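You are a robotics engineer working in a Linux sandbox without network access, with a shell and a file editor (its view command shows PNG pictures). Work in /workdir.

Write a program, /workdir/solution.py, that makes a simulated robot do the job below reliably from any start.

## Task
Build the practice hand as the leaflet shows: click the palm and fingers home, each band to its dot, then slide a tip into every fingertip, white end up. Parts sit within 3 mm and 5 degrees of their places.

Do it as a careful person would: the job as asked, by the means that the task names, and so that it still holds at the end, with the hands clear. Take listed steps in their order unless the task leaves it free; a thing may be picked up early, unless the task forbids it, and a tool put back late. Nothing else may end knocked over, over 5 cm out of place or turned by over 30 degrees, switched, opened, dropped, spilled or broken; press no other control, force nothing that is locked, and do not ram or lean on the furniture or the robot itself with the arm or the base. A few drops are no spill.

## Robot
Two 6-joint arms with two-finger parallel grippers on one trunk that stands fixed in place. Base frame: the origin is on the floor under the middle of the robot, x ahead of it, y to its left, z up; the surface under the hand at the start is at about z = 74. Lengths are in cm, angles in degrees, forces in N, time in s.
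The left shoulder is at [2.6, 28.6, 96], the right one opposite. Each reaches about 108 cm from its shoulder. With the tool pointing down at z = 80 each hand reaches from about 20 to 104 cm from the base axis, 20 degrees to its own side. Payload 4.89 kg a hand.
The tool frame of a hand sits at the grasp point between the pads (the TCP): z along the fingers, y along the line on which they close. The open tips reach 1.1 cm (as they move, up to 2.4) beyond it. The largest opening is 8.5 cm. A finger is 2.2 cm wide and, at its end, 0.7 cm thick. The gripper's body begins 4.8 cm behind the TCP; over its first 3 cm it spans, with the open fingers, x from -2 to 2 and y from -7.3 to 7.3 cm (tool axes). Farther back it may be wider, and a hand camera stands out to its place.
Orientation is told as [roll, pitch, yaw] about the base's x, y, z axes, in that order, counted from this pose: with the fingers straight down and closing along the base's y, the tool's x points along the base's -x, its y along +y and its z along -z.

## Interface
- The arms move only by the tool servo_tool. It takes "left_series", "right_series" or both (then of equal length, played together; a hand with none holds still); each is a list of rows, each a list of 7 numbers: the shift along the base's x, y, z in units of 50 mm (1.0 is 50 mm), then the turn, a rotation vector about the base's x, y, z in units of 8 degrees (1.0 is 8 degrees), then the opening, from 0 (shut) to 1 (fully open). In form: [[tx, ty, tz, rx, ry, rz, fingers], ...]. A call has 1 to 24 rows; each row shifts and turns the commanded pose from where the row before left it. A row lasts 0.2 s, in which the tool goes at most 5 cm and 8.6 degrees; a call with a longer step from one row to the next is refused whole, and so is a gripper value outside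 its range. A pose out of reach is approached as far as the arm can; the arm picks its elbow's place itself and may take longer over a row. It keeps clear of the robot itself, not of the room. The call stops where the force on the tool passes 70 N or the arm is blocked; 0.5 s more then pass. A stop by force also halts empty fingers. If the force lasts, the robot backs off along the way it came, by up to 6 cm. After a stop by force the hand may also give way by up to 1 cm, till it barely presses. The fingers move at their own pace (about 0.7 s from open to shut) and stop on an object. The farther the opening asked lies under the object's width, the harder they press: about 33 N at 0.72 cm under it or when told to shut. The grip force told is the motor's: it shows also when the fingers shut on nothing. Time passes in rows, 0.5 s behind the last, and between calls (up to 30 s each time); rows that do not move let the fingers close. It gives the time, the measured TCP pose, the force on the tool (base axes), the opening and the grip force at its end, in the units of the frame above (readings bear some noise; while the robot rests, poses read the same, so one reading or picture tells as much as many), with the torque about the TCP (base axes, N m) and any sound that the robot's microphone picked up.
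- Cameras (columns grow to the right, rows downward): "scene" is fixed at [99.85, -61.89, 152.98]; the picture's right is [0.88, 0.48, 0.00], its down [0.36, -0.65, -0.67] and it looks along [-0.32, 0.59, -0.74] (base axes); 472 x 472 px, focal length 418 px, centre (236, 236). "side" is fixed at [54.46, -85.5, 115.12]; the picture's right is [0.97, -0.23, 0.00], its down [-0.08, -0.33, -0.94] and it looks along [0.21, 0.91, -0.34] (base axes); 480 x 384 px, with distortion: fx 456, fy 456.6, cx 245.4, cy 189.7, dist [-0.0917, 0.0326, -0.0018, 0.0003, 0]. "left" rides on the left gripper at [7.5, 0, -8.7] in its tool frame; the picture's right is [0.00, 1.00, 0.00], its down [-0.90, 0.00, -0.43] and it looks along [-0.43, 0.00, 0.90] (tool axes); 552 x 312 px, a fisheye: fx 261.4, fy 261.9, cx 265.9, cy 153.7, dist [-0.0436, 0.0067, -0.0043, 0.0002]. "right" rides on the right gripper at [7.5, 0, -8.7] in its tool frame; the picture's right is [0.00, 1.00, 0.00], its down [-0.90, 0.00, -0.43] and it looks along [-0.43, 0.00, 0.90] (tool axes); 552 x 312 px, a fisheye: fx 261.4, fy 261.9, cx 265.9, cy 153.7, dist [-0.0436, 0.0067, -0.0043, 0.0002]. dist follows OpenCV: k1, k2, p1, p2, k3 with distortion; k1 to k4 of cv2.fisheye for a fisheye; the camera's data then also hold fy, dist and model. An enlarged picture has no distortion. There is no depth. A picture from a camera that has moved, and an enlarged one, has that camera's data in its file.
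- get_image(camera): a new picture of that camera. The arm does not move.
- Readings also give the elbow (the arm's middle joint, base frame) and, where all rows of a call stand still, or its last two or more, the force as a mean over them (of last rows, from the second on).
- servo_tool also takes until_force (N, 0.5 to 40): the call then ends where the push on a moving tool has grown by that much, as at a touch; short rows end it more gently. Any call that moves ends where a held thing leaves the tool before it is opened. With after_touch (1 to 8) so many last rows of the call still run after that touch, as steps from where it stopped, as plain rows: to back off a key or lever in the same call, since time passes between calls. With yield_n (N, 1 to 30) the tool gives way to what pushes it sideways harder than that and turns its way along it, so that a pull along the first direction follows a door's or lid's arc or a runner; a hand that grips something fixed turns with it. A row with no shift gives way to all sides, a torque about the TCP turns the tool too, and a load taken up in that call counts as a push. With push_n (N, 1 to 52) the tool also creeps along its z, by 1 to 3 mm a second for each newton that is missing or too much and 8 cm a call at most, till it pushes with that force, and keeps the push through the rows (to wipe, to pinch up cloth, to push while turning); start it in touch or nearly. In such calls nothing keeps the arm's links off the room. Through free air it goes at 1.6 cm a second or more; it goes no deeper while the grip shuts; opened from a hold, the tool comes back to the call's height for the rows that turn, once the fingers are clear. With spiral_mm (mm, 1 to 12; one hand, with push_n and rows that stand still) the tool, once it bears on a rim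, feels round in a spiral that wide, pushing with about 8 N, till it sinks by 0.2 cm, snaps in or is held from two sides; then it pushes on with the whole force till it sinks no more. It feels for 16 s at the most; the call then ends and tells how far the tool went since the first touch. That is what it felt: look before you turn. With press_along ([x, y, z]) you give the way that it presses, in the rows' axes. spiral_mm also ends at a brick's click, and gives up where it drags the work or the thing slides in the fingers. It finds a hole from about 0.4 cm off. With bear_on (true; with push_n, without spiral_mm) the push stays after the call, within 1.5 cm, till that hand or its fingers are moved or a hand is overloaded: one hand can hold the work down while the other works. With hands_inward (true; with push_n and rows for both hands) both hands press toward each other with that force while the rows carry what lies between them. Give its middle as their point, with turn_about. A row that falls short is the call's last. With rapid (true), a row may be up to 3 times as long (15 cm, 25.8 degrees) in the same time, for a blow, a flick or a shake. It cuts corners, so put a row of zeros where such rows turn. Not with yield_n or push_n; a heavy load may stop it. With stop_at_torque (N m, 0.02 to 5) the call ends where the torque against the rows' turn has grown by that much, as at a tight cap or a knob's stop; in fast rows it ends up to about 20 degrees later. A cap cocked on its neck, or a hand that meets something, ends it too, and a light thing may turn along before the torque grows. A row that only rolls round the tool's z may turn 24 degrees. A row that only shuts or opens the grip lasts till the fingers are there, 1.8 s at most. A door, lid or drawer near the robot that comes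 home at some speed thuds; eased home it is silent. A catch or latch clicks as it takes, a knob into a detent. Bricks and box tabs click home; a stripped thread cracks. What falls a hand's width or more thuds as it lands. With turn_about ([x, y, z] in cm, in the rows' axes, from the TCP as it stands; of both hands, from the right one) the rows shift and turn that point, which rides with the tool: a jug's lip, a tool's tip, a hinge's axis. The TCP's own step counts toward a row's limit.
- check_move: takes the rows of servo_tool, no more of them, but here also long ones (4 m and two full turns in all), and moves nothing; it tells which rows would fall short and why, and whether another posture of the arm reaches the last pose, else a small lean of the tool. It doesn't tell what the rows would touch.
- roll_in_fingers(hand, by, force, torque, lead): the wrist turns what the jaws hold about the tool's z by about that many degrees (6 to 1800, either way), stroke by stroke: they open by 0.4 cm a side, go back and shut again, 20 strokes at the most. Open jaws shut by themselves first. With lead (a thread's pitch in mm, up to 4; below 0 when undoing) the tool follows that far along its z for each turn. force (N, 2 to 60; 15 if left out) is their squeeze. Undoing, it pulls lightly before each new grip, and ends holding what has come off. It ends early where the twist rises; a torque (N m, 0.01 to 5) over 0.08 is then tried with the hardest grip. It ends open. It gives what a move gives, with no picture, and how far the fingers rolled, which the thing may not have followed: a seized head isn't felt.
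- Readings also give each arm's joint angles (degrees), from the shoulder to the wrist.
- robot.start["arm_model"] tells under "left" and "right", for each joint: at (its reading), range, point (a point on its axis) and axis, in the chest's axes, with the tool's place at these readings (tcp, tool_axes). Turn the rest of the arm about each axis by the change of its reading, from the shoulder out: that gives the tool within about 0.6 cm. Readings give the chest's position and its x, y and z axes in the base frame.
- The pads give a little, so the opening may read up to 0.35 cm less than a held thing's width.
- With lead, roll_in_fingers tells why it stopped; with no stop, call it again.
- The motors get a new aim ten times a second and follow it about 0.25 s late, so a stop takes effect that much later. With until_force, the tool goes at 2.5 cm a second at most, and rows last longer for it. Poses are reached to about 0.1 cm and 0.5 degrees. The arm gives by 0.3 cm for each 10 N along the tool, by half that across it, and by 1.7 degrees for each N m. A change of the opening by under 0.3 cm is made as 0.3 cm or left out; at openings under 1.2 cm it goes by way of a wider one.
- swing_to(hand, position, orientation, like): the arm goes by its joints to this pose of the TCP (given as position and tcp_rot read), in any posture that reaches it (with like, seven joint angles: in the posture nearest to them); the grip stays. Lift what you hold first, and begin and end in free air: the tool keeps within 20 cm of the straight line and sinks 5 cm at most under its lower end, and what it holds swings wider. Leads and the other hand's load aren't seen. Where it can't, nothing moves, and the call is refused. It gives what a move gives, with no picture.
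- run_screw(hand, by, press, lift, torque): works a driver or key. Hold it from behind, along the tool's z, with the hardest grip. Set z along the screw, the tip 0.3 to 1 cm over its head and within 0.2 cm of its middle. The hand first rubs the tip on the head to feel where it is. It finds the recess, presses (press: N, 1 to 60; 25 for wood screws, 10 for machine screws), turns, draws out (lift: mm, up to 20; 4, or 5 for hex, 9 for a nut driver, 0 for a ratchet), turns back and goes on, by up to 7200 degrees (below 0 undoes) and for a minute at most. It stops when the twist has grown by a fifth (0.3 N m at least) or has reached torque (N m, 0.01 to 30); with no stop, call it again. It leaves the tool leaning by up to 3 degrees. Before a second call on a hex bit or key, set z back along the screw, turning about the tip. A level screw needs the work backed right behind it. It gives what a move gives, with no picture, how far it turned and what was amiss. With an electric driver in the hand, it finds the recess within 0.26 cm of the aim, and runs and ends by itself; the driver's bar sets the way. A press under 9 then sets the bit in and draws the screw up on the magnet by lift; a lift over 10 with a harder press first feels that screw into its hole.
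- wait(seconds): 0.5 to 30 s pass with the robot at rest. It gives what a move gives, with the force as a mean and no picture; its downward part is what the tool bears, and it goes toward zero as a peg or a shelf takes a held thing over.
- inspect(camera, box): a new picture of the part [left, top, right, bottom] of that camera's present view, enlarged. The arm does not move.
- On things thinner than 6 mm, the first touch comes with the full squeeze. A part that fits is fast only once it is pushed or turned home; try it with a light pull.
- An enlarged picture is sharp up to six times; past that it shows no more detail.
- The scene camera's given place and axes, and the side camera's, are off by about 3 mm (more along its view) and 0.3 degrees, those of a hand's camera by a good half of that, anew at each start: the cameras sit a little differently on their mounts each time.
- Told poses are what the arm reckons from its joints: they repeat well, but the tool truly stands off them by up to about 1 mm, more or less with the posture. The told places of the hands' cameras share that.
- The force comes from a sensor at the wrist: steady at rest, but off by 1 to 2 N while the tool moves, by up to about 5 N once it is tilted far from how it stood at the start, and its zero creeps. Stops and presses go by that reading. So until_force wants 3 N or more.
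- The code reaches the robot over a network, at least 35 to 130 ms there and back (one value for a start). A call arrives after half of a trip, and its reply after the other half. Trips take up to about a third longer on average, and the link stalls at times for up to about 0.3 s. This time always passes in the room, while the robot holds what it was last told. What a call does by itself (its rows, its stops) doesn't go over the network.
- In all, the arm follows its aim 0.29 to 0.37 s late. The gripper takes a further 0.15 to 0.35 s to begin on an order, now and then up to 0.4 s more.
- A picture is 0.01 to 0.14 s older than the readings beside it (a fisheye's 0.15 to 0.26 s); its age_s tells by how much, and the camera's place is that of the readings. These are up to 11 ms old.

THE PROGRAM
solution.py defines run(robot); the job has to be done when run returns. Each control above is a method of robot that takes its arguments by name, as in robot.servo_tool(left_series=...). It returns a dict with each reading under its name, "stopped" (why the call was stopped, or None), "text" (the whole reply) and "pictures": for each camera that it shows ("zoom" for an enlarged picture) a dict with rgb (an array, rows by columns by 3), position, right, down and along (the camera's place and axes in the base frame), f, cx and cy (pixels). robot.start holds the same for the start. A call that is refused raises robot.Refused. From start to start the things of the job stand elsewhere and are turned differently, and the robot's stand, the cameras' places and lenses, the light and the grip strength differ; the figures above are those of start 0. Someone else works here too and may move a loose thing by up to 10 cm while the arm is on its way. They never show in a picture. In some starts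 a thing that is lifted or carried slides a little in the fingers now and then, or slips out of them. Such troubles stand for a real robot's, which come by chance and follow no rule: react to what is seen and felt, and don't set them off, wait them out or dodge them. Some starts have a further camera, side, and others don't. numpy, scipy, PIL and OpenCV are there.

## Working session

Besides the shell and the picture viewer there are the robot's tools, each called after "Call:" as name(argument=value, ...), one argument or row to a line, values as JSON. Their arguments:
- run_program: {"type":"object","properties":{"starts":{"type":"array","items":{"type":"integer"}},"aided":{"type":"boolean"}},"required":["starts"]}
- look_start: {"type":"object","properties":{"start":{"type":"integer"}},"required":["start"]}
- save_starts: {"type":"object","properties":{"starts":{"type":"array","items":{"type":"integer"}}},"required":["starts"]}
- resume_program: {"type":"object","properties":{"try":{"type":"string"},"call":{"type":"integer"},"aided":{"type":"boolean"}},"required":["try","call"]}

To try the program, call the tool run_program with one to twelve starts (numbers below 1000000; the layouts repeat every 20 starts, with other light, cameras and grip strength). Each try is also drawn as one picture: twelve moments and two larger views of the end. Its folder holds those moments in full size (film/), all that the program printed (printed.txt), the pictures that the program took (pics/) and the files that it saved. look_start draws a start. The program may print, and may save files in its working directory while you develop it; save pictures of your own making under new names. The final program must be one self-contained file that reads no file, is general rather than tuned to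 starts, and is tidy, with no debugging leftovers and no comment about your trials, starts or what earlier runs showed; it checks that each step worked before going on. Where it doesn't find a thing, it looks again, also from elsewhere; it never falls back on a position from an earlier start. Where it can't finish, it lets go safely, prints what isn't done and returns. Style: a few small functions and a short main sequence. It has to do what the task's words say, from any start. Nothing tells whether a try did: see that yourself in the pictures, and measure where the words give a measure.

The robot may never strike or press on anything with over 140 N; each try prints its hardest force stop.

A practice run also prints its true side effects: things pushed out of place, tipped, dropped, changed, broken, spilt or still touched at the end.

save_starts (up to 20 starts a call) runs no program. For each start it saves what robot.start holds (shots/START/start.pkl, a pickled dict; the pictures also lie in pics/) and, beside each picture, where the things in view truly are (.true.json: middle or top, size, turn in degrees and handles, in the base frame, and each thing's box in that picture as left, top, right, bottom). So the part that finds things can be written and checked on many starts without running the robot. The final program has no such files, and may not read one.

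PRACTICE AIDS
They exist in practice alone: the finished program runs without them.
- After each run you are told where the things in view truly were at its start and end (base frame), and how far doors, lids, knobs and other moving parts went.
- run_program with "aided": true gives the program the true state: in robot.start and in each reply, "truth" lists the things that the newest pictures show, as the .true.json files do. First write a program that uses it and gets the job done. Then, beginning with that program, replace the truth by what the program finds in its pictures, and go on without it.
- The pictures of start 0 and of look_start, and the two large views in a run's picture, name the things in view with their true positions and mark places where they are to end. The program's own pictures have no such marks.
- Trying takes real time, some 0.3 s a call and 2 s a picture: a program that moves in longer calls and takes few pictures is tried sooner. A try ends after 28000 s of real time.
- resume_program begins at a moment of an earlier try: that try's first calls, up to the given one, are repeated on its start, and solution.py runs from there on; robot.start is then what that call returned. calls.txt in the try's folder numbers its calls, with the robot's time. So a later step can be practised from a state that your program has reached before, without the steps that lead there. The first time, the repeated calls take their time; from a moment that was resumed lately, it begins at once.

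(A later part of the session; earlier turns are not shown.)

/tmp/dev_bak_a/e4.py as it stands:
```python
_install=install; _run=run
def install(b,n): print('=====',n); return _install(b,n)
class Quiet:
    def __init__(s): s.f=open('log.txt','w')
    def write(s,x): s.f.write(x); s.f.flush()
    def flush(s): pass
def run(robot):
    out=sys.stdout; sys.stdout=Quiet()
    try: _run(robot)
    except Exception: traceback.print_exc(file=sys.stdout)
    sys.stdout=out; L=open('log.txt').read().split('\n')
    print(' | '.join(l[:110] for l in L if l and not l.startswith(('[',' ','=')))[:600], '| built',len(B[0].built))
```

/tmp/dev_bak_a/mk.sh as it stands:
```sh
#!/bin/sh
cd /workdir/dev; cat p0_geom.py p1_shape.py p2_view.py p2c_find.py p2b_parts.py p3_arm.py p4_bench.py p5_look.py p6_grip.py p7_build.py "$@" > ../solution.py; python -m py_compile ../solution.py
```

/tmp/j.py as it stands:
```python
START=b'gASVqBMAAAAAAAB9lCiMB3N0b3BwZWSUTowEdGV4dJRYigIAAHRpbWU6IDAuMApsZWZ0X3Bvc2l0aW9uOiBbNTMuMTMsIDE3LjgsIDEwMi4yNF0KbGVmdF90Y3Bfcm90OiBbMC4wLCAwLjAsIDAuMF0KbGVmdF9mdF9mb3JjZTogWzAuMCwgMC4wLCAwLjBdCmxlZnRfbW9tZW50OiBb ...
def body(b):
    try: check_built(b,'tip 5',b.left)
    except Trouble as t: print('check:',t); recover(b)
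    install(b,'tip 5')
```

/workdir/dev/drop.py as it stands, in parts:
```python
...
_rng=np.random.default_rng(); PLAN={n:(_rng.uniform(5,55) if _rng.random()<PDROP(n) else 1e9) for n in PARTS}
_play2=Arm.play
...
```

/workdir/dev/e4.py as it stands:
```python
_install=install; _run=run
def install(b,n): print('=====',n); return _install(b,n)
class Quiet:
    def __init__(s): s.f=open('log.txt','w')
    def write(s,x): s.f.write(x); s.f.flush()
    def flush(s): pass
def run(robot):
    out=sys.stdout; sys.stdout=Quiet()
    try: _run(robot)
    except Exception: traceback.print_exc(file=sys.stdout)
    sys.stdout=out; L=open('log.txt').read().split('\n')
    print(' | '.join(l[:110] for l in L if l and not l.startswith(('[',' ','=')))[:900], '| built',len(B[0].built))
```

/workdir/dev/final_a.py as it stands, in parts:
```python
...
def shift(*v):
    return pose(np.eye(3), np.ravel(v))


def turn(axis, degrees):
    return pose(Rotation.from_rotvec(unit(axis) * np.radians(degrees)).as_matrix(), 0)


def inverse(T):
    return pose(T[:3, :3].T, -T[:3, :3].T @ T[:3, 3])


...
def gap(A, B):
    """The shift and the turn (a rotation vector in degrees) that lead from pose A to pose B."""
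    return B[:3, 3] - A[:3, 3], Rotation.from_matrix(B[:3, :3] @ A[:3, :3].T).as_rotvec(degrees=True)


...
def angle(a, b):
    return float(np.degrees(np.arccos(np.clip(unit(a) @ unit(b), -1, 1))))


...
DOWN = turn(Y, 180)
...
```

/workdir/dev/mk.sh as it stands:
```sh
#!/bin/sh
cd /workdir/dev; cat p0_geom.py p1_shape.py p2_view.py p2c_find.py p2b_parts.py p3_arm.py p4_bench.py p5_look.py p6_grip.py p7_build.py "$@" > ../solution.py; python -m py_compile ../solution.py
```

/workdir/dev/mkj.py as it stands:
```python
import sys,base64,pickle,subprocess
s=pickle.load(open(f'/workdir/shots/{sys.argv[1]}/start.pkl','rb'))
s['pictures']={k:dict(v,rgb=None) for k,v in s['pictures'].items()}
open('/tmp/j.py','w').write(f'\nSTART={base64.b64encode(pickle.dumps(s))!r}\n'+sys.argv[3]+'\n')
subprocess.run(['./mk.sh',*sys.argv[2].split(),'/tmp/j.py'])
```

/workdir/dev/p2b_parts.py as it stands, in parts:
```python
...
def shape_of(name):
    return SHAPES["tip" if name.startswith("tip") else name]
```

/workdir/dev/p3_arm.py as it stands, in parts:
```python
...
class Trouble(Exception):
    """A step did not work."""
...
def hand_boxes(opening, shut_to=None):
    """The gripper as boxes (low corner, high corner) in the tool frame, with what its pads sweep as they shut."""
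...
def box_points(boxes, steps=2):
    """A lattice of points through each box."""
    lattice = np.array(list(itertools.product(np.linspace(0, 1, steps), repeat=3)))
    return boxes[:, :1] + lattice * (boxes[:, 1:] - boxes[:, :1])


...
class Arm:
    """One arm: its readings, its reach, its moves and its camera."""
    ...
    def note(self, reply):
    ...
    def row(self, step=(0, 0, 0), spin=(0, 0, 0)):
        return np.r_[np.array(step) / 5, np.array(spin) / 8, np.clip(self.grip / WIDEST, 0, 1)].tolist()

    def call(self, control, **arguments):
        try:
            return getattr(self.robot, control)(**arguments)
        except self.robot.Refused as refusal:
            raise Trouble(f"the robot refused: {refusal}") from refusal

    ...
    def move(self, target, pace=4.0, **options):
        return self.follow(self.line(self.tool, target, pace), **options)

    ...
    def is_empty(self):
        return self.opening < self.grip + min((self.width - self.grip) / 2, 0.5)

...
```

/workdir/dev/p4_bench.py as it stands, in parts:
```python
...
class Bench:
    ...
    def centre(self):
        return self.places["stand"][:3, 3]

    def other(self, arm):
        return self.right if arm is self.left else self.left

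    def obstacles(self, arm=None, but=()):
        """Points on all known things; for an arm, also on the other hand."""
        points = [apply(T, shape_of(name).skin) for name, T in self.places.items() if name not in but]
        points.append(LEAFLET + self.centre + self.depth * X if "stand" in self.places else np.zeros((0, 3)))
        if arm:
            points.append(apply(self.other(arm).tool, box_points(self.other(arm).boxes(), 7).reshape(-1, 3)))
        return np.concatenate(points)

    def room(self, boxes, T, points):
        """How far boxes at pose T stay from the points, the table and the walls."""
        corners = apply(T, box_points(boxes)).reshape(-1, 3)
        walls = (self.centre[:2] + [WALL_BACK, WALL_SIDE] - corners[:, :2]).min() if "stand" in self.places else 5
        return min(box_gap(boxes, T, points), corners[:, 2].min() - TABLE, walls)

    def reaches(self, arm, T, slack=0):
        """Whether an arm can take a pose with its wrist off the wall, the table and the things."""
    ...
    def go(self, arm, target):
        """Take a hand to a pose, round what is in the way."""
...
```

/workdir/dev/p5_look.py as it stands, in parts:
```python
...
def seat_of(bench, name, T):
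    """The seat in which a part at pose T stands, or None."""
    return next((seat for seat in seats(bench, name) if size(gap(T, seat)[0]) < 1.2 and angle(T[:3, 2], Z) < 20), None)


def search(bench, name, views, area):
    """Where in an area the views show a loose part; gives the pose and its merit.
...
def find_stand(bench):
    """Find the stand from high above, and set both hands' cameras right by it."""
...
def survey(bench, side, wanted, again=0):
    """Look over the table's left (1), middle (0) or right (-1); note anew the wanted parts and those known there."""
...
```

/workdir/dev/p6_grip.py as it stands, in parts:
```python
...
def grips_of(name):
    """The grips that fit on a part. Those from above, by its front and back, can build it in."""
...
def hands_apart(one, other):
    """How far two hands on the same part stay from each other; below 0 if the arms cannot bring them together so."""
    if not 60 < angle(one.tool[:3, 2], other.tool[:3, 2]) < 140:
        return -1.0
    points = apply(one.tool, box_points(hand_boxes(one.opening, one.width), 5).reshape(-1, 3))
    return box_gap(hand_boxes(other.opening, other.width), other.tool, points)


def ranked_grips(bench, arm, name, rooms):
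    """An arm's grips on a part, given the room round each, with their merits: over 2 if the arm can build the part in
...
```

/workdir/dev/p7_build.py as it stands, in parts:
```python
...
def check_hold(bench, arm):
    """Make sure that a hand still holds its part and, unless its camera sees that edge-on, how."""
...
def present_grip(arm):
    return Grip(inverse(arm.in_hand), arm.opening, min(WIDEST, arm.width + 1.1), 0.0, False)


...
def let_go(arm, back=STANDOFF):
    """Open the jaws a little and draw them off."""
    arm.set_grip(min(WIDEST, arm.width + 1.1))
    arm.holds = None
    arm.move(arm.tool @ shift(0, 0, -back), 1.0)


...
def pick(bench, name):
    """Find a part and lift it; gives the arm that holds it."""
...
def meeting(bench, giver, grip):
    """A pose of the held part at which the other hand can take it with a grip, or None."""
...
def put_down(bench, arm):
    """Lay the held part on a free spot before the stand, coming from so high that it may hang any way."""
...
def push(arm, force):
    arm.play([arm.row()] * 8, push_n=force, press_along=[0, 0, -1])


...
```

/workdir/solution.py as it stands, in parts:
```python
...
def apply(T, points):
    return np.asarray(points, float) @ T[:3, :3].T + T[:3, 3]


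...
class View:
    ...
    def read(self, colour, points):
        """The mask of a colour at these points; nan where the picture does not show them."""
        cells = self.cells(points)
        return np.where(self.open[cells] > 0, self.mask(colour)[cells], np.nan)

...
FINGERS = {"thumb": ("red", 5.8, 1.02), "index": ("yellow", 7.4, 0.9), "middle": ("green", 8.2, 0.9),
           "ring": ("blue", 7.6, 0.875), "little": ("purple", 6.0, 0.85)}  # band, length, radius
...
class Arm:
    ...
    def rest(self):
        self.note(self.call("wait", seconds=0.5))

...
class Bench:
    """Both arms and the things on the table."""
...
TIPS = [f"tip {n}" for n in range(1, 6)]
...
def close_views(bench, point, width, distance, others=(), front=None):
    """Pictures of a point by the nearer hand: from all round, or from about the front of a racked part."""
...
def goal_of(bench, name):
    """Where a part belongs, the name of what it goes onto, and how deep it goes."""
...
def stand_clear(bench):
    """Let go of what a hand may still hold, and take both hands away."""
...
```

```bash
cd /workdir/dev; python3 - <<'E'
import pickle,base64
c=base64.b64encode(open('cal298.pkl','rb').read())
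open('j6.py','w').write(f'''
import base64
CAL={c!r}
def _run(robot):
    s = pickle.loads(base64.b64decode(START)); s['pictures']={{k:dict(v,rgb=np.zeros((312,552,3),np.uint8)) for k,v in s['pictures'].items()}}
    class R: start = s
    b=Bench(R); cal=pickle.loads(base64.b64decode(CAL)); b.places.update(cal['places'])
    for a in (b.left,b.right): a.__dict__.update(cal['arms'][a.side]); a.robot=robot; a.rest(); a.grip=a.opening; a.heard=''
    for n in ('cuff','palm',*FINGERS,*TIPS[:4]): g=goal_of(b,n); b.places[n]=g[0]; b.built[n]=g[1]
    body(b)
    stand_clear(b)
    views=close_views(b,b.centre+18*Z,16,27,(),0)
_bp=best_pick
def best_pick(b,n,graze=0.0):
    r=_bp(b,n,graze)
    if graze: print('GRAZE',n,(apply(b.places[n],[0,0,2])-b.centre).round(1),r[1] and r[1].side)
    return r
''')
E
python3 mkj.py 298 "dbg.py e4.py j6.py" "def body(b):
    b.park(b.right); b.park(b.left); survey(b,0,['tip 5']); install(b,'tip 5')"; grep -c . ../solution.py
```

```text
1512
```

Call:
resume_program(
  try="063_start298",
  call=564,
)

```text
start 298: the program ran to its end; ended at 1339 s after 130 calls; force stops 0; side effects: none; picture: runs/065_start298/film.png
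truly, at the start (base frame, cm): hand stand middle [73.3, -1.0, 77.1], turned -90.0 degrees; gold wrist cuff middle [80.0, 38.6, 75.9], turned 110.0 degrees; long french tip middle [69.1, -20.3, 77.0], turned -85.0 degrees; long french tip middle [69.5, -25.3, 77.0], turned -85.0 degrees; long french tip middle [70.0, -30.3, 77.0], turned -85.0 degrees; long french tip middle [70.4, -35.3, 77.0], turned -85.0 degrees; long french tip middle [70.7, -40.3, 77.0], turned -85.0 degrees; practice palm middle [81.9, 24.0, 76.3], turned -100.0 degrees; practice thumb middle [61.0, 40.0, 75.8], turned 38.0 degrees; index finger middle [65.4, 17.8, 79.4], turned -88.0 degrees; middle finger middle [65.2, 22.8, 79.8], turned -88.0 degrees; ring finger middle [64.8, 37.8, 79.5], turned -88.0 degrees; little finger middle [65.1, 27.8, 78.7], turned -88.0 degrees; left practice hand parts board middle [70.6, 27.9, 75.3], turned -88.0 degrees; right practice hand parts board middle [70.0, -30.3, 75.1], turned -85.0 degrees
truly, at the end (base frame, cm): hand stand middle [73.3, -1.0, 77.1], turned -90.0 degrees; gold wrist cuff middle [73.3, -0.9, 76.7], turned -90.0 degrees; long french tip middle [73.0, 0.2, 95.5], turned 90.0 degrees; long french tip middle [73.0, -2.0, 94.9], turned -90.0 degrees; long french tip middle [73.0, 2.4, 94.7], turned -90.0 degrees; long french tip middle [73.0, -4.2, 93.3], turned -90.0 degrees; long french tip middle [73.0, 4.9, 88.5], turned -90.0 degrees; practice palm middle [73.3, 0.3, 82.7], turned -90.0 degrees; practice thumb middle [73.3, 4.8, 85.2], turned -90.0 degrees; index finger middle [73.3, 2.3, 90.6], turned -90.0 degrees; middle finger middle [73.3, 0.1, 91.0], turned -90.0 degrees; ring finger middle [73.3, -2.1, 90.7], turned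 -90.0 degrees; little finger middle [73.3, -4.3, 89.9], turned -90.0 degrees; right practice hand parts board middle [69.9, -30.3, 75.1], turned -85.0 degrees
GRAZE tip 5 [-2.3  1.1  3.6] left | tip 5: the left hand did not get to its place (stopped in row 18 (left hand): the held thing left the tool; th | built 12
```

```bash
cd /workdir/runs/065_start298; grep -v "sideways\|settle" log.txt | cut -c1-230 | head -50; ls *.jpg | head -30; sed -n '/^58[0-9]/,/^62[0-9]/p' calls.txt | head -5
```

```text
===== tip 5
[1] pick/examine merit 0.35 moved [-0.09  0.    0.14] [ 0.83 -3.41  1.82] []
[2] pick/examine merit 0.35 moved [-0.33 -0.26  0.45] [-8.61 -4.39 -9.83] []
[3] pick/examine merit 0.37 moved [-0.73 -4.82  0.81] [-16.2   18.11 -96.47] []
[4] pick/examine merit 0.85 moved [-0.23 -0.2   2.13] [ -29.44 -117.78    3.66] []
[5] pick/examine merit 0.80 moved [ 0.03  0.06 -0.03] [-2.43  1.18 -1.27] []
GRAZE tip 5 [-2.3  1.1  3.6] left
  t1146 pick/take/creep left 12 {'until_force': 5} went [ 2.31 -0.67 -2.52] at [68.88  0.87 78.23] F [-3.6 -0.2  3.7] open 2.15 0.3 
  t1164 hand_over left 43 {} went [-6.63  0.86  6.23] at [62.31  1.73 88.33] F [-2.3  0.6  0. ] open 0.81 0.0 heard: thud | stopped in row 18 (left hand): the held thing left the tool; the commanded pose is now the measured one
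tip 5: the left hand did not get to its place (stopped in row 18 (left hand): the held thing left the tool; the commanded pose is now the measured one)
[8] recover/follow_stand merit 0.66 moved [ 0.03 -0.02  0.01] [-0.   -0.   -0.23] []
[9] recover/follow_stand merit 0.43 moved [0.01 0.03 0.01] [ 0.    0.   -0.65] []
[10] pick/examine merit 0.89 moved [ 0.02  0.   -0.08] [ 1.02 -2.43 -0.59] []
  t1248 pick/take/creep left 12 {'until_force': 5} went [ 1.17  0.06 -3.05] at [64.77  3.07 76.62] F [ 0.2 -1.1  0.6] open 2.2 0.5 stopped in row 12 (left hand): FORCE's line, as far along as the tool got
  t1279 hand_over/take/creep right 12 {'until_force': 5} went [-0.04  2.88 -2.11] at [62.2  -2.83 87.27] F [-0.9  0.   0.5] open 1.28 0.0 
  t1281 hand_over/take right 2 {} went [0.   0.01 0.  ] at [62.2  -2.82 87.27] F [-0.9  0.1  0.5] open 0.2 21.3 
  t1310 insert/creep right 20 {'until_force': 4} went [ 5.73 -0.03 -0.62] at [ 72.77   0.12 100.28] F [-0.7  0.2  0. ] open 0.2 21.4 
  t1315 insert right 13 {'until_force': 4} went [ 0.27  0.   -1.41] at [73.03  0.12 98.89] F [-0.6  0.2  0.2] open 0.2 21.7 
  t1317 insert/push right 8 {'push_n': 5, 'press_along': [0, 0, -1]} went [ 0.    0.   -0.01] at [73.03  0.12 98.88] F [-1.1 -0.1  5.8] open 0.2 21.9 
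[27] check_built merit 0.63 moved [0.03 0.02 0.  ] [-0.16 -0.22 -3.58] []
v006_0.jpg
v007_0.jpg
v008_0.jpg
v008_1.jpg
v009_0.jpg
v009_1.jpg
v011_0.jpg
v012_0.jpg
v013_0.jpg
v014_0.jpg
v014_1.jpg
v015_0.jpg
v015_1.jpg
v016_0.jpg
v017_0.jpg
v018_0.jpg
v019_0.jpg
v020_0.jpg
v021_0.jpg
v022_0.jpg
v023_0.jpg
v024_0.jpg
v025_0.jpg
v026_0.jpg
v027_0.jpg
v027_1.jpg
580 1096.3 s servo_tool
581 1097.9 s servo_tool
582 1099.0 s wait
583 1099.0 s inspect
584 1104.0 s servo_tool
```

```bash
cd /workdir/dev
cat > pd3.py <<'E'

def PDROP(n): return 0.5 if n in TIPS else 0
E
cat > drop3.py <<'E'

LATE={n for n in TIPS if PLAN[n]>1e8}
_creep=creep
def creep(arm,target,force,step=0.3):
    if arm.holds in LATE and sys._getframe(1).f_code.co_name=='insert':
        LATE.discard(arm.holds); d=gap(arm.tool,target)[0]; _play2(arm,[arm.row(d*_rng.uniform(0.3,0.93)/6)]*6)
        _play2(arm,[arm.row()[:6]+[0.16]]*4); _play2(arm,[arm.row()]*2); print(f'LATE {arm.holds}'); arm.move(shift(-3,0,1)@arm.tool); raise Trouble('(dropped)')
    return _creep(arm,target,force,step)
def at(b,n): T=b.places[n]; return f"{(apply(T,shape_of(n).middle)-b.centre).round(1)} up {T[2,2]:.1f}"
_shove=shove
def shove(b,n):
    w=at(b,n); r=_shove(b,n); print('shove' if r else 'NOSHOVE',w); return r
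_take=take
def take(b,arm,n,grip,T):
    if n in TIPS and n in b.places and seat_of(b,n,T) is None: print('  take',at(b,n))
    return _take(b,arm,n,grip,T)
_run3=_run
def _run(robot):
    _run3(robot); b=B[0]; print('  end'); close_views(b,b.centre+18*Z,16,27,(),0)
E
./mk.sh dbg.py e4.py pd3.py drop.py drop3.py
```

```text
(no output)
```

Call:
run_program(
  starts=[101,103,105,107,112,116],
)

```text
start 101: the program ran to its end; ended at 2324 s after 1172 calls; force stops 0; side effects: none; picture: runs/066_start101/film.png
truly, at the start (base frame, cm): hand stand middle [73.3, 9.0, 77.1], turned -90.0 degrees; gold wrist cuff middle [81.3, 33.6, 75.5], turned -116.0 degrees; long french tip middle [72.4, -10.8, 77.0], turned -86.0 degrees; long french tip middle [72.7, -15.8, 77.0], turned -86.0 degrees; long french tip middle [73.2, -20.8, 77.0], turned -86.0 degrees; long french tip middle [73.5, -25.8, 77.0], turned -86.0 degrees; long french tip middle [73.7, -30.8, 77.0], turned -86.0 degrees; practice palm middle [79.9, 48.1, 76.3], turned 44.0 degrees; practice thumb middle [61.3, 54.3, 75.0], turned 157.0 degrees; index finger middle [63.8, 28.2, 79.4], turned -90.0 degrees; middle finger middle [63.8, 33.2, 79.8], turned -90.0 degrees; ring finger middle [63.8, 48.2, 79.5], turned -90.0 degrees; little finger middle [63.8, 38.2, 78.7], turned -90.0 degrees; right practice hand parts board middle [73.1, -20.8, 75.1], turned -86.0 degrees; left practice hand parts board middle [69.3, 38.2, 75.3], turned -90.0 degrees
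truly, at the end (base frame, cm): hand stand middle [73.3, 9.0, 77.1], turned -90.0 degrees; gold wrist cuff middle [73.3, 9.0, 76.7], turned -90.0 degrees; long french tip middle [73.0, 12.3, 94.7], turned -91.0 degrees; long french tip middle [73.0, 14.8, 88.5], turned -90.0 degrees; long french tip middle [73.0, 5.7, 93.3], turned -90.0 degrees; long french tip middle [73.0, 10.1, 95.5], turned 89.0 degrees; long french tip middle [73.0, 7.9, 94.9], turned -91.0 degrees; practice palm middle [73.3, 10.3, 82.7], turned -90.0 degrees; practice thumb middle [73.3, 14.8, 85.2], turned -90.0 degrees; index finger middle [73.3, 12.3, 90.6], turned -89.0 degrees; middle finger middle [73.3, 10.1, 91.0], turned -90.0 degrees; ring finger middle [73.3, 7.9, 90.7], turned -91.0 degrees; little finger middle [73.3, 5.7, 89.9], turned -90.0 degrees; right practice hand parts board middle [72.9, -20.8, 75.1], turned -87.0 degrees
LATE tip 2 | LATE tip 3 | DROP tip 1 [ 68.   7. 100.] | tip 1: the jaws missed it+ | tip 4: the jaws missed it+ | LATE tip 4 | tip 4: the right hand did not get to its place (stopped in r | shove [-6.7  7.   0.1] up 0.0 | LATE tip 5 | built 12

start 103: the program ran to its end; ended at 1533 s after 763 calls; force stops 0; side effects: none; picture: runs/066_start103/film.png
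truly, at the start (base frame, cm): hand stand middle [73.3, 14.0, 77.1], turned -90.0 degrees; gold wrist cuff middle [89.8, 59.6, 75.1], turned -89.0 degrees; long french tip middle [66.3, -4.4, 77.0], turned -111.0 degrees; long french tip middle [64.6, -9.1, 77.0], turned -111.0 degrees; long french tip middle [62.9, -13.8, 77.0], turned -111.0 degrees; long french tip middle [61.1, -18.5, 77.0], turned -111.0 degrees; long french tip middle [59.2, -23.1, 77.0], turned -111.0 degrees; practice palm middle [72.2, 36.2, 79.7], turned -40.0 degrees; practice thumb middle [59.5, 55.7, 75.8], turned 66.0 degrees; index finger middle [63.8, 33.2, 79.4], turned -90.0 degrees; middle finger middle [63.8, 38.2, 79.8], turned -90.0 degrees; ring finger middle [63.8, 53.2, 79.5], turned -90.0 degrees; little finger middle [63.8, 43.2, 78.7], turned -90.0 degrees; right practice hand parts board middle [62.8, -13.8, 75.1], turned -111.0 degrees; left practice hand parts board middle [69.3, 43.2, 75.3], turned -90.0 degrees
truly, at the end (base frame, cm): hand stand middle [73.3, 14.0, 77.1], turned -90.0 degrees; gold wrist cuff middle [73.3, 14.0, 76.7], turned -89.0 degrees; long french tip middle [73.0, 10.7, 93.3], turned -90.0 degrees; long french tip middle [73.0, 17.3, 94.7], turned -90.0 degrees; long french tip middle [73.0, 19.8, 88.5], turned -90.0 degrees; long french tip middle [73.0, 15.1, 95.5], turned 89.0 degrees; long french tip middle [73.0, 12.9, 94.9], turned 89.0 degrees; practice palm middle [73.3, 15.3, 82.7], turned -90.0 degrees; practice thumb middle [73.3, 19.8, 85.2], turned -90.0 degrees; index finger middle [73.3, 17.3, 90.6], turned -90.0 degrees; middle finger middle [73.3, 15.1, 91.0], turned -91.0 degrees; ring finger middle [73.3, 12.9,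 90.7], turned -91.0 degrees; little finger middle [73.3, 10.7, 89.9], turned -90.0 degrees; right practice hand parts board middle [63.3, -13.4, 75.1], turned -111.0 degrees
DROP tip 2 [65.  7. 96.] | DROP tip 1 [67. 10. 99.] | LATE tip 4 | built 12

start 105: the program ran to its end; ended at 1588 s after 789 calls; force stops 0; side effects: none; picture: runs/066_start105/film.png
truly, at the start (base frame, cm): hand stand middle [78.3, 9.0, 77.1], turned -90.0 degrees; gold wrist cuff middle [81.9, 50.9, 75.9], turned -26.0 degrees; long french tip middle [72.0, -9.8, 77.0], turned -70.0 degrees; long french tip middle [73.7, -14.5, 77.0], turned -70.0 degrees; long french tip middle [75.6, -19.1, 77.0], turned -70.0 degrees; long french tip middle [77.3, -23.8, 77.0], turned -70.0 degrees; long french tip middle [78.9, -28.5, 77.0], turned -70.0 degrees; practice palm middle [75.8, 28.9, 76.5], turned -91.0 degrees; practice thumb middle [58.2, 32.8, 75.0], turned 28.0 degrees; index finger middle [68.8, 28.2, 79.4], turned -90.0 degrees; middle finger middle [68.8, 33.2, 79.8], turned -90.0 degrees; ring finger middle [68.8, 48.2, 79.5], turned -90.0 degrees; little finger middle [68.8, 38.2, 78.7], turned -90.0 degrees; right practice hand parts board middle [75.5, -19.2, 75.1], turned -70.0 degrees; left practice hand parts board middle [74.3, 38.2, 75.3], turned -90.0 degrees
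truly, at the end (base frame, cm): hand stand middle [78.3, 9.0, 77.1], turned -90.0 degrees; gold wrist cuff middle [78.3, 9.0, 76.7], turned -90.0 degrees; long french tip middle [78.0, 10.1, 95.5], turned 90.0 degrees; long french tip middle [78.0, 14.8, 88.5], turned -90.0 degrees; long french tip middle [77.9, 12.3, 94.7], turned -90.0 degrees; long french tip middle [78.0, 7.9, 94.9], turned 90.0 degrees; long french tip middle [78.0, 5.8, 93.3], turned -90.0 degrees; practice palm middle [78.3, 10.3, 82.7], turned -90.0 degrees; practice thumb middle [78.3, 14.8, 85.2], turned -90.0 degrees; index finger middle [78.3, 12.3, 90.6], turned -90.0 degrees; middle finger middle [78.3, 10.1, 91.0], turned -90.0 degrees; ring finger middle [78.3, 7.9, 90.7], turned -90.0 degrees; little finger middle [78.3, 5.7, 89.9], turned -90.0 degrees; right practice hand parts board middle [75.7, -19.1, 75.1], turned -69.0 degrees; practice hand leaflet middle [113.2, 4.2, 87.3], turned -104.0 degrees
DROP tip 2 [69.  0. 93.] | LATE tip 3 | DROP tip 5 [69.  7. 90.] | shove [ -2.  -13.8   0.5] up 0.0 | built 12

start 107: the program ran to its end; ended at 1903 s after 951 calls; force stops 0; side effects: none; picture: runs/066_start107/film.png
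truly, at the start (base frame, cm): hand stand middle [73.3, 9.0, 77.1], turned -90.0 degrees; gold wrist cuff middle [77.7, 43.9, 75.9], turned 99.0 degrees; long french tip middle [64.1, -8.8, 77.0], turned -91.0 degrees; long french tip middle [64.0, -13.8, 77.0], turned -91.0 degrees; long french tip middle [64.1, -18.8, 77.0], turned -91.0 degrees; long french tip middle [64.0, -23.8, 77.0], turned -91.0 degrees; long french tip middle [63.8, -28.8, 77.0], turned -91.0 degrees; practice palm middle [79.6, 28.9, 76.4], turned -20.0 degrees; practice thumb middle [65.2, 54.6, 75.0], turned -38.0 degrees; index finger middle [63.7, 28.8, 79.4], turned -91.0 degrees; middle finger middle [63.9, 33.8, 79.8], turned -91.0 degrees; ring finger middle [64.2, 48.8, 79.5], turned -91.0 degrees; little finger middle [64.0, 38.8, 78.7], turned -91.0 degrees; left practice hand parts board middle [69.5, 38.7, 75.3], turned -91.0 degrees; right practice hand parts board middle [64.0, -18.8, 75.1], turned -91.0 degrees
truly, at the end (base frame, cm): hand stand middle [73.3, 9.0, 77.1], turned -90.0 degrees; gold wrist cuff middle [73.3, 9.0, 76.7], turned -90.0 degrees; long french tip middle [73.0, 10.1, 95.5], turned -90.0 degrees; long french tip middle [73.0, 7.9, 94.9], turned 89.0 degrees; long french tip middle [73.0, 12.3, 94.7], turned -90.0 degrees; long french tip middle [73.0, 5.7, 93.3], turned 90.0 degrees; long french tip middle [73.0, 14.8, 88.5], turned -91.0 degrees; practice palm middle [73.3, 10.3, 82.7], turned -90.0 degrees; practice thumb middle [73.3, 14.8, 85.2], turned -90.0 degrees; index finger middle [73.3, 12.3, 90.6], turned -90.0 degrees; middle finger middle [73.3, 10.1, 91.0], turned -90.0 degrees; ring finger middle [73.3, 7.9, 90.7], turned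 -91.0 degrees; little finger middle [73.3, 5.7, 89.9], turned -89.0 degrees; right practice hand parts board middle [63.8, -18.8, 75.1], turned -91.0 degrees; practice hand leaflet middle [107.4, -3.6, 87.3], turned -71.0 degrees
DROP tip 5 [66.  6. 96.] | LATE tip 4 | DROP tip 3 [ 64. -12.  88.] | LATE tip 2 | tip 2: the left hand did not get to its place (stopped in ro+ | built 12

start 112: the program ran to its end; ended at 1791 s after 948 calls; force stops 0; side effects: none; picture: runs/066_start112/film.png
truly, at the start (base frame, cm): hand stand middle [63.3, 14.0, 77.1], turned -90.0 degrees; gold wrist cuff middle [68.4, 52.3, 75.9], turned 83.0 degrees; long french tip middle [50.8, -3.6, 77.0], turned -75.0 degrees; long french tip middle [52.1, -8.4, 77.0], turned -75.0 degrees; long french tip middle [53.5, -13.2, 77.0], turned -75.0 degrees; long french tip middle [54.8, -18.1, 77.0], turned -75.0 degrees; long french tip middle [55.9, -23.0, 77.0], turned -75.0 degrees; practice palm middle [69.9, 44.4, 76.3], turned 19.0 degrees; practice thumb middle [45.8, 43.8, 75.0], turned 154.0 degrees; index finger middle [54.7, 33.6, 79.4], turned -84.0 degrees; middle finger middle [54.2, 38.6, 79.8], turned -84.0 degrees; ring finger middle [52.7, 53.5, 79.5], turned -84.0 degrees; little finger middle [53.7, 43.5, 78.7], turned -84.0 degrees; left practice hand parts board middle [59.2, 44.1, 75.3], turned -84.0 degrees; right practice hand parts board middle [53.4, -13.3, 75.1], turned -75.0 degrees
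truly, at the end (base frame, cm): hand stand middle [63.3, 14.0, 77.1], turned -90.0 degrees; gold wrist cuff middle [63.3, 14.0, 76.7], turned -90.0 degrees; long french tip middle [63.0, 17.3, 94.7], turned -89.0 degrees; long french tip middle [63.0, 19.8, 88.5], turned -90.0 degrees; long french tip middle [63.0, 15.1, 95.5], turned 90.0 degrees; long french tip middle [63.0, 10.7, 93.3], turned -90.0 degrees; long french tip middle [63.0, 12.9, 94.9], turned -90.0 degrees; practice palm middle [63.3, 15.3, 82.7], turned -90.0 degrees; practice thumb middle [63.3, 19.8, 85.2], turned -90.0 degrees; index finger middle [63.3, 17.3, 90.6], turned -89.0 degrees; middle finger middle [63.3, 15.1, 91.0], turned -90.0 degrees; ring finger middle [63.3, 12.9, 90.7], turned -90.0 degrees; little finger middle [63.3, 10.7, 89.9], turned -91.0 degrees; right practice hand parts board middle [53.4, -13.3, 75.1], turned -74.0 degrees
DROP tip 3 [56. -1. 96.] | LATE tip 1 | tip 2: the right hand did not get to its place (stopped in r | DROP tip 2 [55.  2. 96.] | shove [-6.3  2.7  0.1] up 0.0 | LATE tip 5 | built 12

start 116: the program ran to its end; ended at 2773 s after 1491 calls; force stops 0; side effects: none; picture: runs/066_start116/film.png
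truly, at the start (base frame, cm): hand stand middle [68.3, 4.0, 77.1], turned -90.0 degrees; gold wrist cuff middle [74.1, 32.1, 75.9], turned -16.0 degrees; long french tip middle [60.7, -15.7, 77.0], turned -63.0 degrees; long french tip middle [62.9, -20.2, 77.0], turned -63.0 degrees; long french tip middle [65.3, -24.6, 77.0], turned -63.0 degrees; long french tip middle [67.5, -29.1, 77.0], turned -63.0 degrees; long french tip middle [69.7, -33.6, 77.0], turned -63.0 degrees; practice palm middle [74.3, 23.7, 76.5], turned 17.0 degrees; practice thumb middle [51.8, 36.1, 75.0], turned -137.0 degrees; index finger middle [60.2, 23.8, 79.4], turned -87.0 degrees; middle finger middle [60.0, 28.8, 79.8], turned -87.0 degrees; ring finger middle [59.1, 43.7, 79.5], turned -87.0 degrees; little finger middle [59.7, 33.7, 78.7], turned -87.0 degrees; right practice hand parts board middle [65.2, -24.6, 75.1], turned -63.0 degrees; left practice hand parts board middle [65.2, 34.1, 75.3], turned -87.0 degrees
truly, at the end (base frame, cm): hand stand middle [68.3, 4.0, 77.1], turned -90.0 degrees; gold wrist cuff middle [68.3, 4.0, 76.7], turned -89.0 degrees; long french tip middle [68.0, 2.9, 94.9], turned -91.0 degrees; long french tip middle [68.0, 0.7, 93.3], turned 90.0 degrees; long french tip middle [68.0, 7.3, 94.7], turned -90.0 degrees; long french tip middle [68.0, 9.8, 88.5], turned -91.0 degrees; long french tip middle [8.0, -14.9, 4.7], turned -136.0 degrees; practice palm middle [68.3, 5.3, 82.7], turned -90.0 degrees; practice thumb middle [68.3, 9.8, 85.2], turned -90.0 degrees; index finger middle [68.3, 7.3, 90.6], turned -90.0 degrees; middle finger middle [68.3, 5.1, 91.0], turned -90.0 degrees; ring finger middle [68.3, 2.9, 90.7], turned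 -89.0 degrees; little finger middle [68.3, 0.7, 89.9], turned -90.0 degrees; right practice hand parts board middle [64.9, -24.8, 75.1], turned -64.0 degrees; practice hand leaflet middle [100.8, -4.3, 87.3], turned -86.0 degrees
tip 3: the right hand did not get to its place (stopped in r | LATE tip 3 | LATE tip 4 | shove [-3.9 -3.2  1.7] up -0.0 | shove [-5.7 -6.   0.1] up -0.0 | tip 4: the right hand did not get to its place (stopped in r | DROP tip 2 [ 65. -25.  90.] | tip 5: it is no longer where it was | tip 5: the left hand did not get to its place (stopped in ro | tip 5: the jaws missed it | tip 5: it is not to be seen++ | FAIL tip 5 277 | built 12
```

```bash
cd /workdir/runs; for s in 101 103 105 107 112 116; do echo == $s; grep -n "^  take\|^tip\|^DROP\|^LATE\|shove \[\|left the tool; the commanded pose is now the measured one$\|^=====.*tip" 066_start$s/log.txt | grep -v "(dropped)" | cut -c1-150; done
```

```text
== 101
167:===== tip 2
179:LATE tip 2
202:===== tip 3
214:LATE tip 3
237:===== tip 1
243:DROP tip 1 [ 68.   7. 100.]
249:  take [-7.2 -5.8  0.1] up 0.0
252:tip 1: the jaws missed it
256:  take [-7.1 -5.7  0.1] up 0.0
259:tip 1: the jaws missed it
263:  take [-7.4 -7.6  0.1] up 0.0
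266:tip 4: the jaws missed it
270:  take [-7.4 -7.6  0.1] up 0.0
273:tip 4: the jaws missed it
277:  take [-7.4 -7.6  0.1] up 0.0
299:LATE tip 4
304:  take [-6.8 -5.6  0.1] up 0.0
308:  t1619 hand_over right 42 {} went [-7.63 -1.12  5.8 ] at [59.18  2.04 86.29] F [2.1 0.9 0.3] open 0.84 0.1 heard: thud | stopped in row 16 (right
309:tip 4: the right hand did not get to its place (stopped in row 16 (right hand): the held thing left the tool; the commanded pose is now the measur
316:  take [-12.5  -0.    0.1] up 0.0
340:===== tip 1
344:  take [-2.3  7.8  0.1] up 0.0
374:===== tip 5
379:shove [-6.7  7.   0.1] up 0.0
381:  take [-7.7  6.7  0.1] up 0.0
397:LATE tip 5
402:  take [ -7.4 -11.5   0.1] up 0.0
== 103
167:===== tip 2
173:DROP tip 2 [65.  7. 96.]
197:===== tip 1
203:DROP tip 1 [67. 10. 99.]
227:===== tip 3
247:===== tip 4
249:  take [-11.  -14.5   0.9] up 0.0
258:  t1157 hand_over/take/take left 2 {} went [-0.02  0.03  0.  ] at [65.59  2.36 92.8 ] F [-0.5 -0.6 -0.4] open 0.22 29.7 stopped in row 1 (right ha
265:LATE tip 4
273:  take [-4.9 -0.7  1.7] up 0.0
297:===== tip 5
299:  take [-8.6 -6.1  0.1] up 0.0
== 105
173:===== tip 2
179:DROP tip 2 [69.  0. 93.]
203:===== tip 4
223:===== tip 1
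247:===== tip 3
263:LATE tip 3
268:  take [ -4.4 -15.3   1. ] up 0.0
292:===== tip 5
297:  take [-8.4  1.7  0.1] up 0.0
307:DROP tip 5 [69.  7. 90.]
316:shove [ -2.  -13.8   0.5] up 0.0
321:  take [ -1.7 -12.8   0.1] up 0.0
== 107
168:===== tip 5
177:DROP tip 5 [66.  6. 96.]
183:  take [ -5.3 -10.4   0.1] up 0.0
207:===== tip 4
223:LATE tip 4
228:  take [-14.8   0.3   0.1] up 0.0
252:===== tip 1
272:===== tip 3
278:DROP tip 3 [ 64. -12.  88.]
284:  take [ -9.4 -23.7   2.5] up 0.0
307:===== tip 2
322:LATE tip 2
330:  take [-4.1 29.8  0.9] up -0.0
334:  t1600 hand_over left 33 {} went [ -8.75 -24.76   3.03] at [61.69 14.07 84.46] F [-0.5  1.   1. ] open 0.76 0.1 heard: thud | stopped in row 24 (
335:tip 2: the left hand did not get to its place (stopped in row 24 (left hand): the held thing left the tool; the commanded pose is now the measured
339:  take [-10.6   3.9   0.1] up -0.0
343:  t1709 hand_over left 48 {} went [-2.72 -5.54  1.36] at [59.28  6.73 82.  ] F [-0.7  0.1  0.3] open 0.4 0.1 stopped in row 24 (left hand): the he
344:tip 2: the left hand did not get to its place (stopped in row 24 (left hand): the held thing left the tool; the commanded pose is now the measured
348:  take [-12.5  -6.8   0.1] up -0.0
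== 112
173:===== tip 3
179:DROP tip 3 [56. -1. 96.]
203:===== tip 4
223:===== tip 1
235:LATE tip 1
258:===== tip 2
260:  take [  7.2 -24.4   0.1] up 0.0
264:  t1129 hand_over right 43 {} went [-5.53  2.62  3.95] at [64.56 -6.88 84.46] F [ 1.3 -1.8  0.9] open 0.44 0.0 heard: thud | stopped in row 16 (ri
265:tip 2: the right hand did not get to its place (stopped in row 16 (right hand): the held thing left the tool; the commanded pose is now the measur
269:  take [  6.  -15.6   0.1] up 0.0
279:DROP tip 2 [55.  2. 96.]
285:  take [  2.5 -16.1   0.1] up 0.0
309:===== tip 5
314:shove [-6.3  2.7  0.1] up 0.0
319:  take [-8.1  3.7  0.1] up 0.0
341:LATE tip 5
346:  take [-18.5   2.4   0.1] up 0.0
== 116
167:===== tip 3
173:  t752 insert right 30 {} went [0.01 0.01 8.48] at [ 69.39 -33.2   92.64] F [0.7 1.2 0. ] open 0.0 22.4 stopped in row 4 (right hand): the held th
174:tip 3: the right hand did not get to its place (stopped in row 4 (right hand): the held thing left the tool; the commanded pose is now the measure
188:LATE tip 3
211:===== tip 4
223:LATE tip 4
231:shove [-3.9 -3.2  1.7] up -0.0
239:shove [-5.7 -6.   0.1] up -0.0
241:  take [-7.1 -7.3  0.1] up 0.0
245:  t1163 hand_over right 34 {} went [-0.78  1.39 12.04] at [61.46 -2.2  92.63] F [ 0.3  0.2 -0.9] open 0.88 0.3 heard: thud | stopped in row 17 (ri
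246:tip 4: the right hand did not get to its place (stopped in row 17 (right hand): the held thing left the tool; the commanded pose is now the measur
250:  take [-0.  14.2  0.1] up 0.0
274:===== tip 2
280:DROP tip 2 [ 65. -25.  90.]
292:  take [ -2.5 -29.9   2.8] up -0.0
315:===== tip 1
335:===== tip 5
340:  take [-19.4  32.9   0.6] up -0.3
342:tip 5: it is no longer where it was
349:  take [-19.7  33.7   0.1] up 0.0
353:  t1707 hand_over left 46 {} went [  3.83 -15.27   2.52] at [53.01 21.51 83.13] F [-0.8 -0.3 -0.5] open 0.36 0.0 stopped in row 22 (left hand): th
354:tip 5: the left hand did not get to its place (stopped in row 22 (left hand): the held thing left the tool; the commanded pose is now the measured
358:  take [-13.7  19.2   0.1] up 0.0
361:  t1788 pick/take/take left 2 {} went [-0.01  0.01 -0.02] at [54.21 21.68 76.72] F [-0.2 -0.8 -0.6] open 0.88 0.5 heard: thud | stopped in row 2 (
362:tip 5: the jaws missed it
374:tip 5: it is not to be seen
390:tip 5: it is not to be seen
406:tip 5: it is not to be seen
```

```bash
cd /workdir/runs; for s in 101 103 105 107 112 116; do echo == $s; python3 - <<E
import re
L=open('066_start$s/log.txt').read().split('\n')
for i,l in enumerate(L):
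    if l.startswith('  take'):
        print(l.strip(),end=' :: ')
        for m in L[i+1:i+9]:
            if 'take/creep' in m and 'pick' in m: print(re.search(r'(left|right) (\d+).*went (\[.*?\]) at (\[.*?\]) F (\[.*?\]) open (\S+ \S+)(.{0,22})',m).group(1,4,5,7),end=' ')
            elif 'lift' in m and m.startswith('['): print('lift',m.split('merit')[1][:6],m.split(']')[-2][-6:],end=' ')
            elif m.startswith('tip'): print('!!',m[7:40],end=''); break
            elif 'hand_over/take' in m: print('OK',end=''); break
        print()
E
echo slides: $(grep "measure/settle" 066_start$s/log.txt | python3 -c "
import sys,re,numpy as np
for l in sys.stdin:
    v=[np.array(x.split(),float) for x in re.findall(r'\[([-0-9. ]+)\]',l)[1:3]]
    if np.linalg.norm(v[0])>0.3 and float(l.split('merit')[1].split()[0])>0.55: print(round(float(np.linalg.norm(v[0])),2),end=' ')
"); done
```

```text
== 101
take [-7.2 -5.8  0.1] up 0.0 :: ('right', '[66.46  2.86 76.69]', '[-0.4  0.9  0.8]', ' stopped in row 12 (ri') !! the jaws missed it
take [-7.1 -5.7  0.1] up 0.0 :: ('right', '[66.06  3.38 76.67]', '[0.  0.4 2. ]', ' stopped in row 12 (ri') !! the jaws missed it
take [-7.4 -7.6  0.1] up 0.0 :: ('right', '[65.15  2.33 76.68]', '[-0.3  0.3  1.4]', ' stopped in row 12 (ri') !! the jaws missed it
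take [-7.4 -7.6  0.1] up 0.0 :: ('right', '[64.66  2.75 76.64]', '[-0.9 -0.6  1.5]', ' stopped in row 12 (ri') !! the jaws missed it
take [-7.4 -7.6  0.1] up 0.0 :: ('right', '[66.    1.36 76.64]', '[-0.3 -0.2  2.1]', ' stopped in row 12 (ri') lift  0.85   [1.06 OK
take [-6.8 -5.6  0.1] up 0.0 :: ('right', '[66.82  3.17 76.47]', '[-1.  -0.3  1.5]', ' stopped in row 12 (ri') lift  0.80   [1.06 !! the right hand did not get to its
take [-12.5  -0.    0.1] up 0.0 :: ('right', '[59.7   8.69 76.5 ]', '[ 0.2 -1.   1.1]', ' stopped in row 12 (ri') lift  0.76   [1.06 OK
take [-2.3  7.8  0.1] up 0.0 :: ('left', '[69.22 16.59 76.6 ]', '[ 3.1 -3.3  1.8]', ' stopped in row 12 (le') lift  0.85   [1.06 OK
take [-7.7  6.7  0.1] up 0.0 :: ('left', '[66.03 16.05 76.61]', '[ 0.4 -1.1  1.2]', ' stopped in row 12 (le') lift  0.80   [1.06 OK
take [ -7.4 -11.5   0.1] up 0.0 :: ('right', '[65.31 -3.47 76.5 ]', '[-0.7 -0.4 -0.1]', ' stopped in row 12 (ri') lift  0.64   [1.06 OK
slides:
== 103
take [-11.  -14.5   0.9] up 0.0 :: ('right', '[63.31 -0.82 77.37]', '[-1.6  0.6  3.7]', ' ') lift  0.53   [1.08 OK
take [-4.9 -0.7  1.7] up 0.0 :: ('right', '[67.34 13.28 78.07]', '[-0.8 -2.   4.3]', ' ') lift  0.80   [1.12 OK
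take [-8.6 -6.1  0.1] up 0.0 :: ('right', '[65.71  7.44 76.57]', '[ 0.  -0.6  1.5]', ' stopped in row 12 (ri') lift  0.63   [1.08 OK
slides:
== 105
take [ -4.4 -15.3   1. ] up 0.0 :: ('right', '[72.85 -4.92 77.13]', '[-0.2  0.7 -0.2]', ' ') lift  0.82   [1.08 OK
take [-8.4  1.7  0.1] up 0.0 :: ('right', '[69.24  9.15 76.58]', '[-2.4 -0.5  1.1]', ' stopped in row 12 (ri') lift  0.87   [1.08 OK
take [ -1.7 -12.8   0.1] up 0.0 :: ('right', '[77.71 -4.04 76.58]', '[-1.9 -0.2  3.3]', ' ') lift  0.70   [1.08 OK
slides:
== 107
take [ -5.3 -10.4   0.1] up 0.0 :: ('right', '[67.08 -1.35 76.66]', '[0.7 1.3 0.5]', ' stopped in row 12 (ri') lift  0.77   [1.08 OK
take [-14.8   0.3   0.1] up 0.0 :: ('right', '[58.19  8.24 76.64]', '[0.8 0.4 1.5]', ' stopped in row 12 (ri') lift  0.76   [1.08 OK
take [ -9.4 -23.7   2.5] up 0.0 :: ('right', '[ 63.7  -15.92  78.63]', '[0.  0.9 1.4]', ' ') OK
take [-4.1 29.8  0.9] up -0.0 :: ('left', '[70.43 38.87 77.44]', '[-1.2  1.   0.9]', ' stopped in row 12 (le') lift  0.83   [1.08 !! the left hand did not get to its 
take [-10.6   3.9   0.1] up -0.0 :: ('left', '[62.05 12.25 76.65]', '[-1.   1.8  0.7]', ' stopped in row 12 (le') lift  0.75   [1.08 !! the left hand did not get to its 
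take [-12.5  -6.8   0.1] up -0.0 :: ('right', '[61.3   3.3  76.66]', '[-0.6  2.2  0.2]', ' stopped in row 12 (ri') lift  0.82   [1.08 OK
slides: 0.34
== 112
take [  7.2 -24.4   0.1] up 0.0 :: ('right', '[70.15 -9.48 76.51]', '[ 0.5 -0.5  1.2]', ' stopped in row 12 (ri') lift  0.68   [1.08 !! the right hand did not get to its
take [  6.  -15.6   0.1] up 0.0 :: ('right', '[69.76 -0.71 76.51]', '[ 1.7 -1.4  2.4]', ' stopped in row 12 (ri') lift  0.79   [1.08 OK
take [  2.5 -16.1   0.1] up 0.0 :: ('right', '[65.21 -3.08 76.52]', '[ 0.2 -0.5 -1.4]', ' stopped in row 12 (ri') lift  0.83   [1.08 OK
take [-8.1  3.7  0.1] up 0.0 :: ('left', '[55.27 17.95 76.58]', '[-0.6  1.1  1.3]', ' stopped in row 12 (le') lift  0.74   [1.08 OK
take [-18.5   2.4   0.1] up 0.0 :: ('left', '[43.6  16.71 76.61]', '[ 0.8 -0.4  1.5]', ' stopped in row 12 (le') lift  0.81   [1.08 OK
slides:
== 116
take [-7.1 -7.3  0.1] up 0.0 :: ('right', '[62.27 -3.59 76.62]', '[0.  1.4 0.9]', ' stopped in row 12 (ri') lift  0.73   [1.07 !! the right hand did not get to its
take [-0.  14.2  0.1] up 0.0 :: ('left', '[67.31 18.65 76.67]', '[-0.5  0.1  0. ]', ' stopped in row 12 (le') lift  0.80   [1.07 OK
take [ -2.5 -29.9   2.8] up -0.0 :: ('right', '[ 65.49 -24.49  78.87]', '[1.  0.2 0. ]', ' ') OK
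take [-19.4  32.9   0.6] up -0.3 :: !! it is no longer where it was
take [-19.7  33.7   0.1] up 0.0 :: ('left', '[49.22 36.78 76.66]', '[ 0.2  0.2 -1.3]', ' stopped in row 12 (le') lift  0.73   [1.07 !! the left hand did not get to its 
take [-13.7  19.2   0.1] up 0.0 :: ('left', '[54.22 21.67 76.74]', '[ 0.1 -0.7  0.6]', ' stopped in row 12 (le') !! the jaws missed it
slides:
```

```bash
cd /workdir/dev
cat > pinch.py <<'E'

_rng=np.random.default_rng(); VAR=[None]; INFO={}
_sg=Arm.set_grip
def sg(self,o):
    pinch=0.7<o<0.9 and VAR[0] is not None
    if pinch:
        INFO['z0']=self.tool[2,3]; o=VARIANTS[VAR[0]](self,o)
        INFO['low']=apply(self.tool,box_points(hand_boxes(self.opening)[[0,4]]).reshape(-1,3))[:,2].min()-b0().centre[2]; INFO['F']=self.force[2]; INFO['lean']=angle(self.tool[:3,2],-Z)
    _sg(self,o)
    if pinch: INFO['open']=self.opening; INFO['gf']=self.reply[self.side+'_gripper_force']
Arm.set_grip=sg
def b0(): return B[0]
def pressed(n):
    def f(arm,o): push(arm,n); return o
    return f
def lay(b,arm,name):
    for _ in range(200):
        T=shift(b.centre+[_rng.uniform(-13,-10),_rng.uniform(-10,10),0.5])@turn(Z,_rng.uniform(0,360))@turn(Y,90*np.sign(INFO.get('face',1)))@shift(0,0,-2)
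        for S in (T,T@turn(Z,180)):
            H=S@inverse(arm.in_hand)
            if angle(H[:3,2],-Z)<50 and b.reaches(arm,shift(0,0,3)@H) and b.reaches(arm,H) and b.room(hand_boxes(2.2),H,b.obstacles(arm))>0.1:
                b.go(arm,shift(0,0,3)@H); arm.move(H,1.0); b.places[name]=S; let_go(arm); return
    put_down(b,arm)
def _run(robot):
    b=Bench(robot); find_stand(b); survey(b,-1,TIPS); survey(b,1,[])
    for n in ('cuff','palm',*FINGERS): g=goal_of(b,n); b.places[n]=g[0]; b.built[n]=g[1]
    name=None; res=collections.defaultdict(list)
    for k in range(CYCLES):
        try:
            if name is None:
                VAR[0]=None; name=next(n for n in TIPS if n in b.places and seat_of(b,n,b.places[n]) is not None)
                arm=pick(b,name); b.go(arm,shift(b.centre+[-12,-5,6.2])@turn(Y,-20)@DOWN); let_go(arm); survey(b,0,[name])
            VAR[0]=list(VARIANTS)[k%len(VARIANTS)]; INFO.clear(); b.balked=[]; out='ok'
            arm=pick(b,name); taker=b.other(arm); held=present_grip(arm)
            if 'open' in INFO:
                T=next(T for T in (meeting(b,arm,g) for _,g in ranked_grips(b,taker,name,[hands_apart(held,g)-0.1 for g in grips_of(name)])[:60]) if T is not None)
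                b.go(arm,T@held.tool); check_hold(b,arm); arm.note(arm.call('wait',seconds=8))
                if arm.is_empty(): raise Trouble('late slip')
            lay(b,arm,name)
        except Lost: out='LOST'; name=None
        except StopIteration: out='stop'; break
        except Trouble as t:
            out='miss' if 'missed' in str(t) else 'fell' if 'left the tool' in str(t) or 'slip' in str(t) else str(t)[:20]
            for a in (b.left,b.right):
                if a.holds:
                    a.rest()
                    if a.is_empty(): a.holds=None
                    else: put_down(b,a)
            if name not in b.places: survey(b,0,[name])
        print('  RES',VAR[0],out,{k:round(float(v),2) for k,v in INFO.items()})
        if 'open' in INFO: res[VAR[0]].append(out)
    for v,r in res.items(): print(v,dict(collections.Counter(r)))
    stand_clear(b)
E
cat > pv.py <<'E'

CYCLES=24
VARIANTS={'plain':lambda a,o:o,'p3':pressed(3),'p7':pressed(7)}
E
./mk.sh dbg.py e4.py pinch.py pv.py
```

```text
(no output)
```

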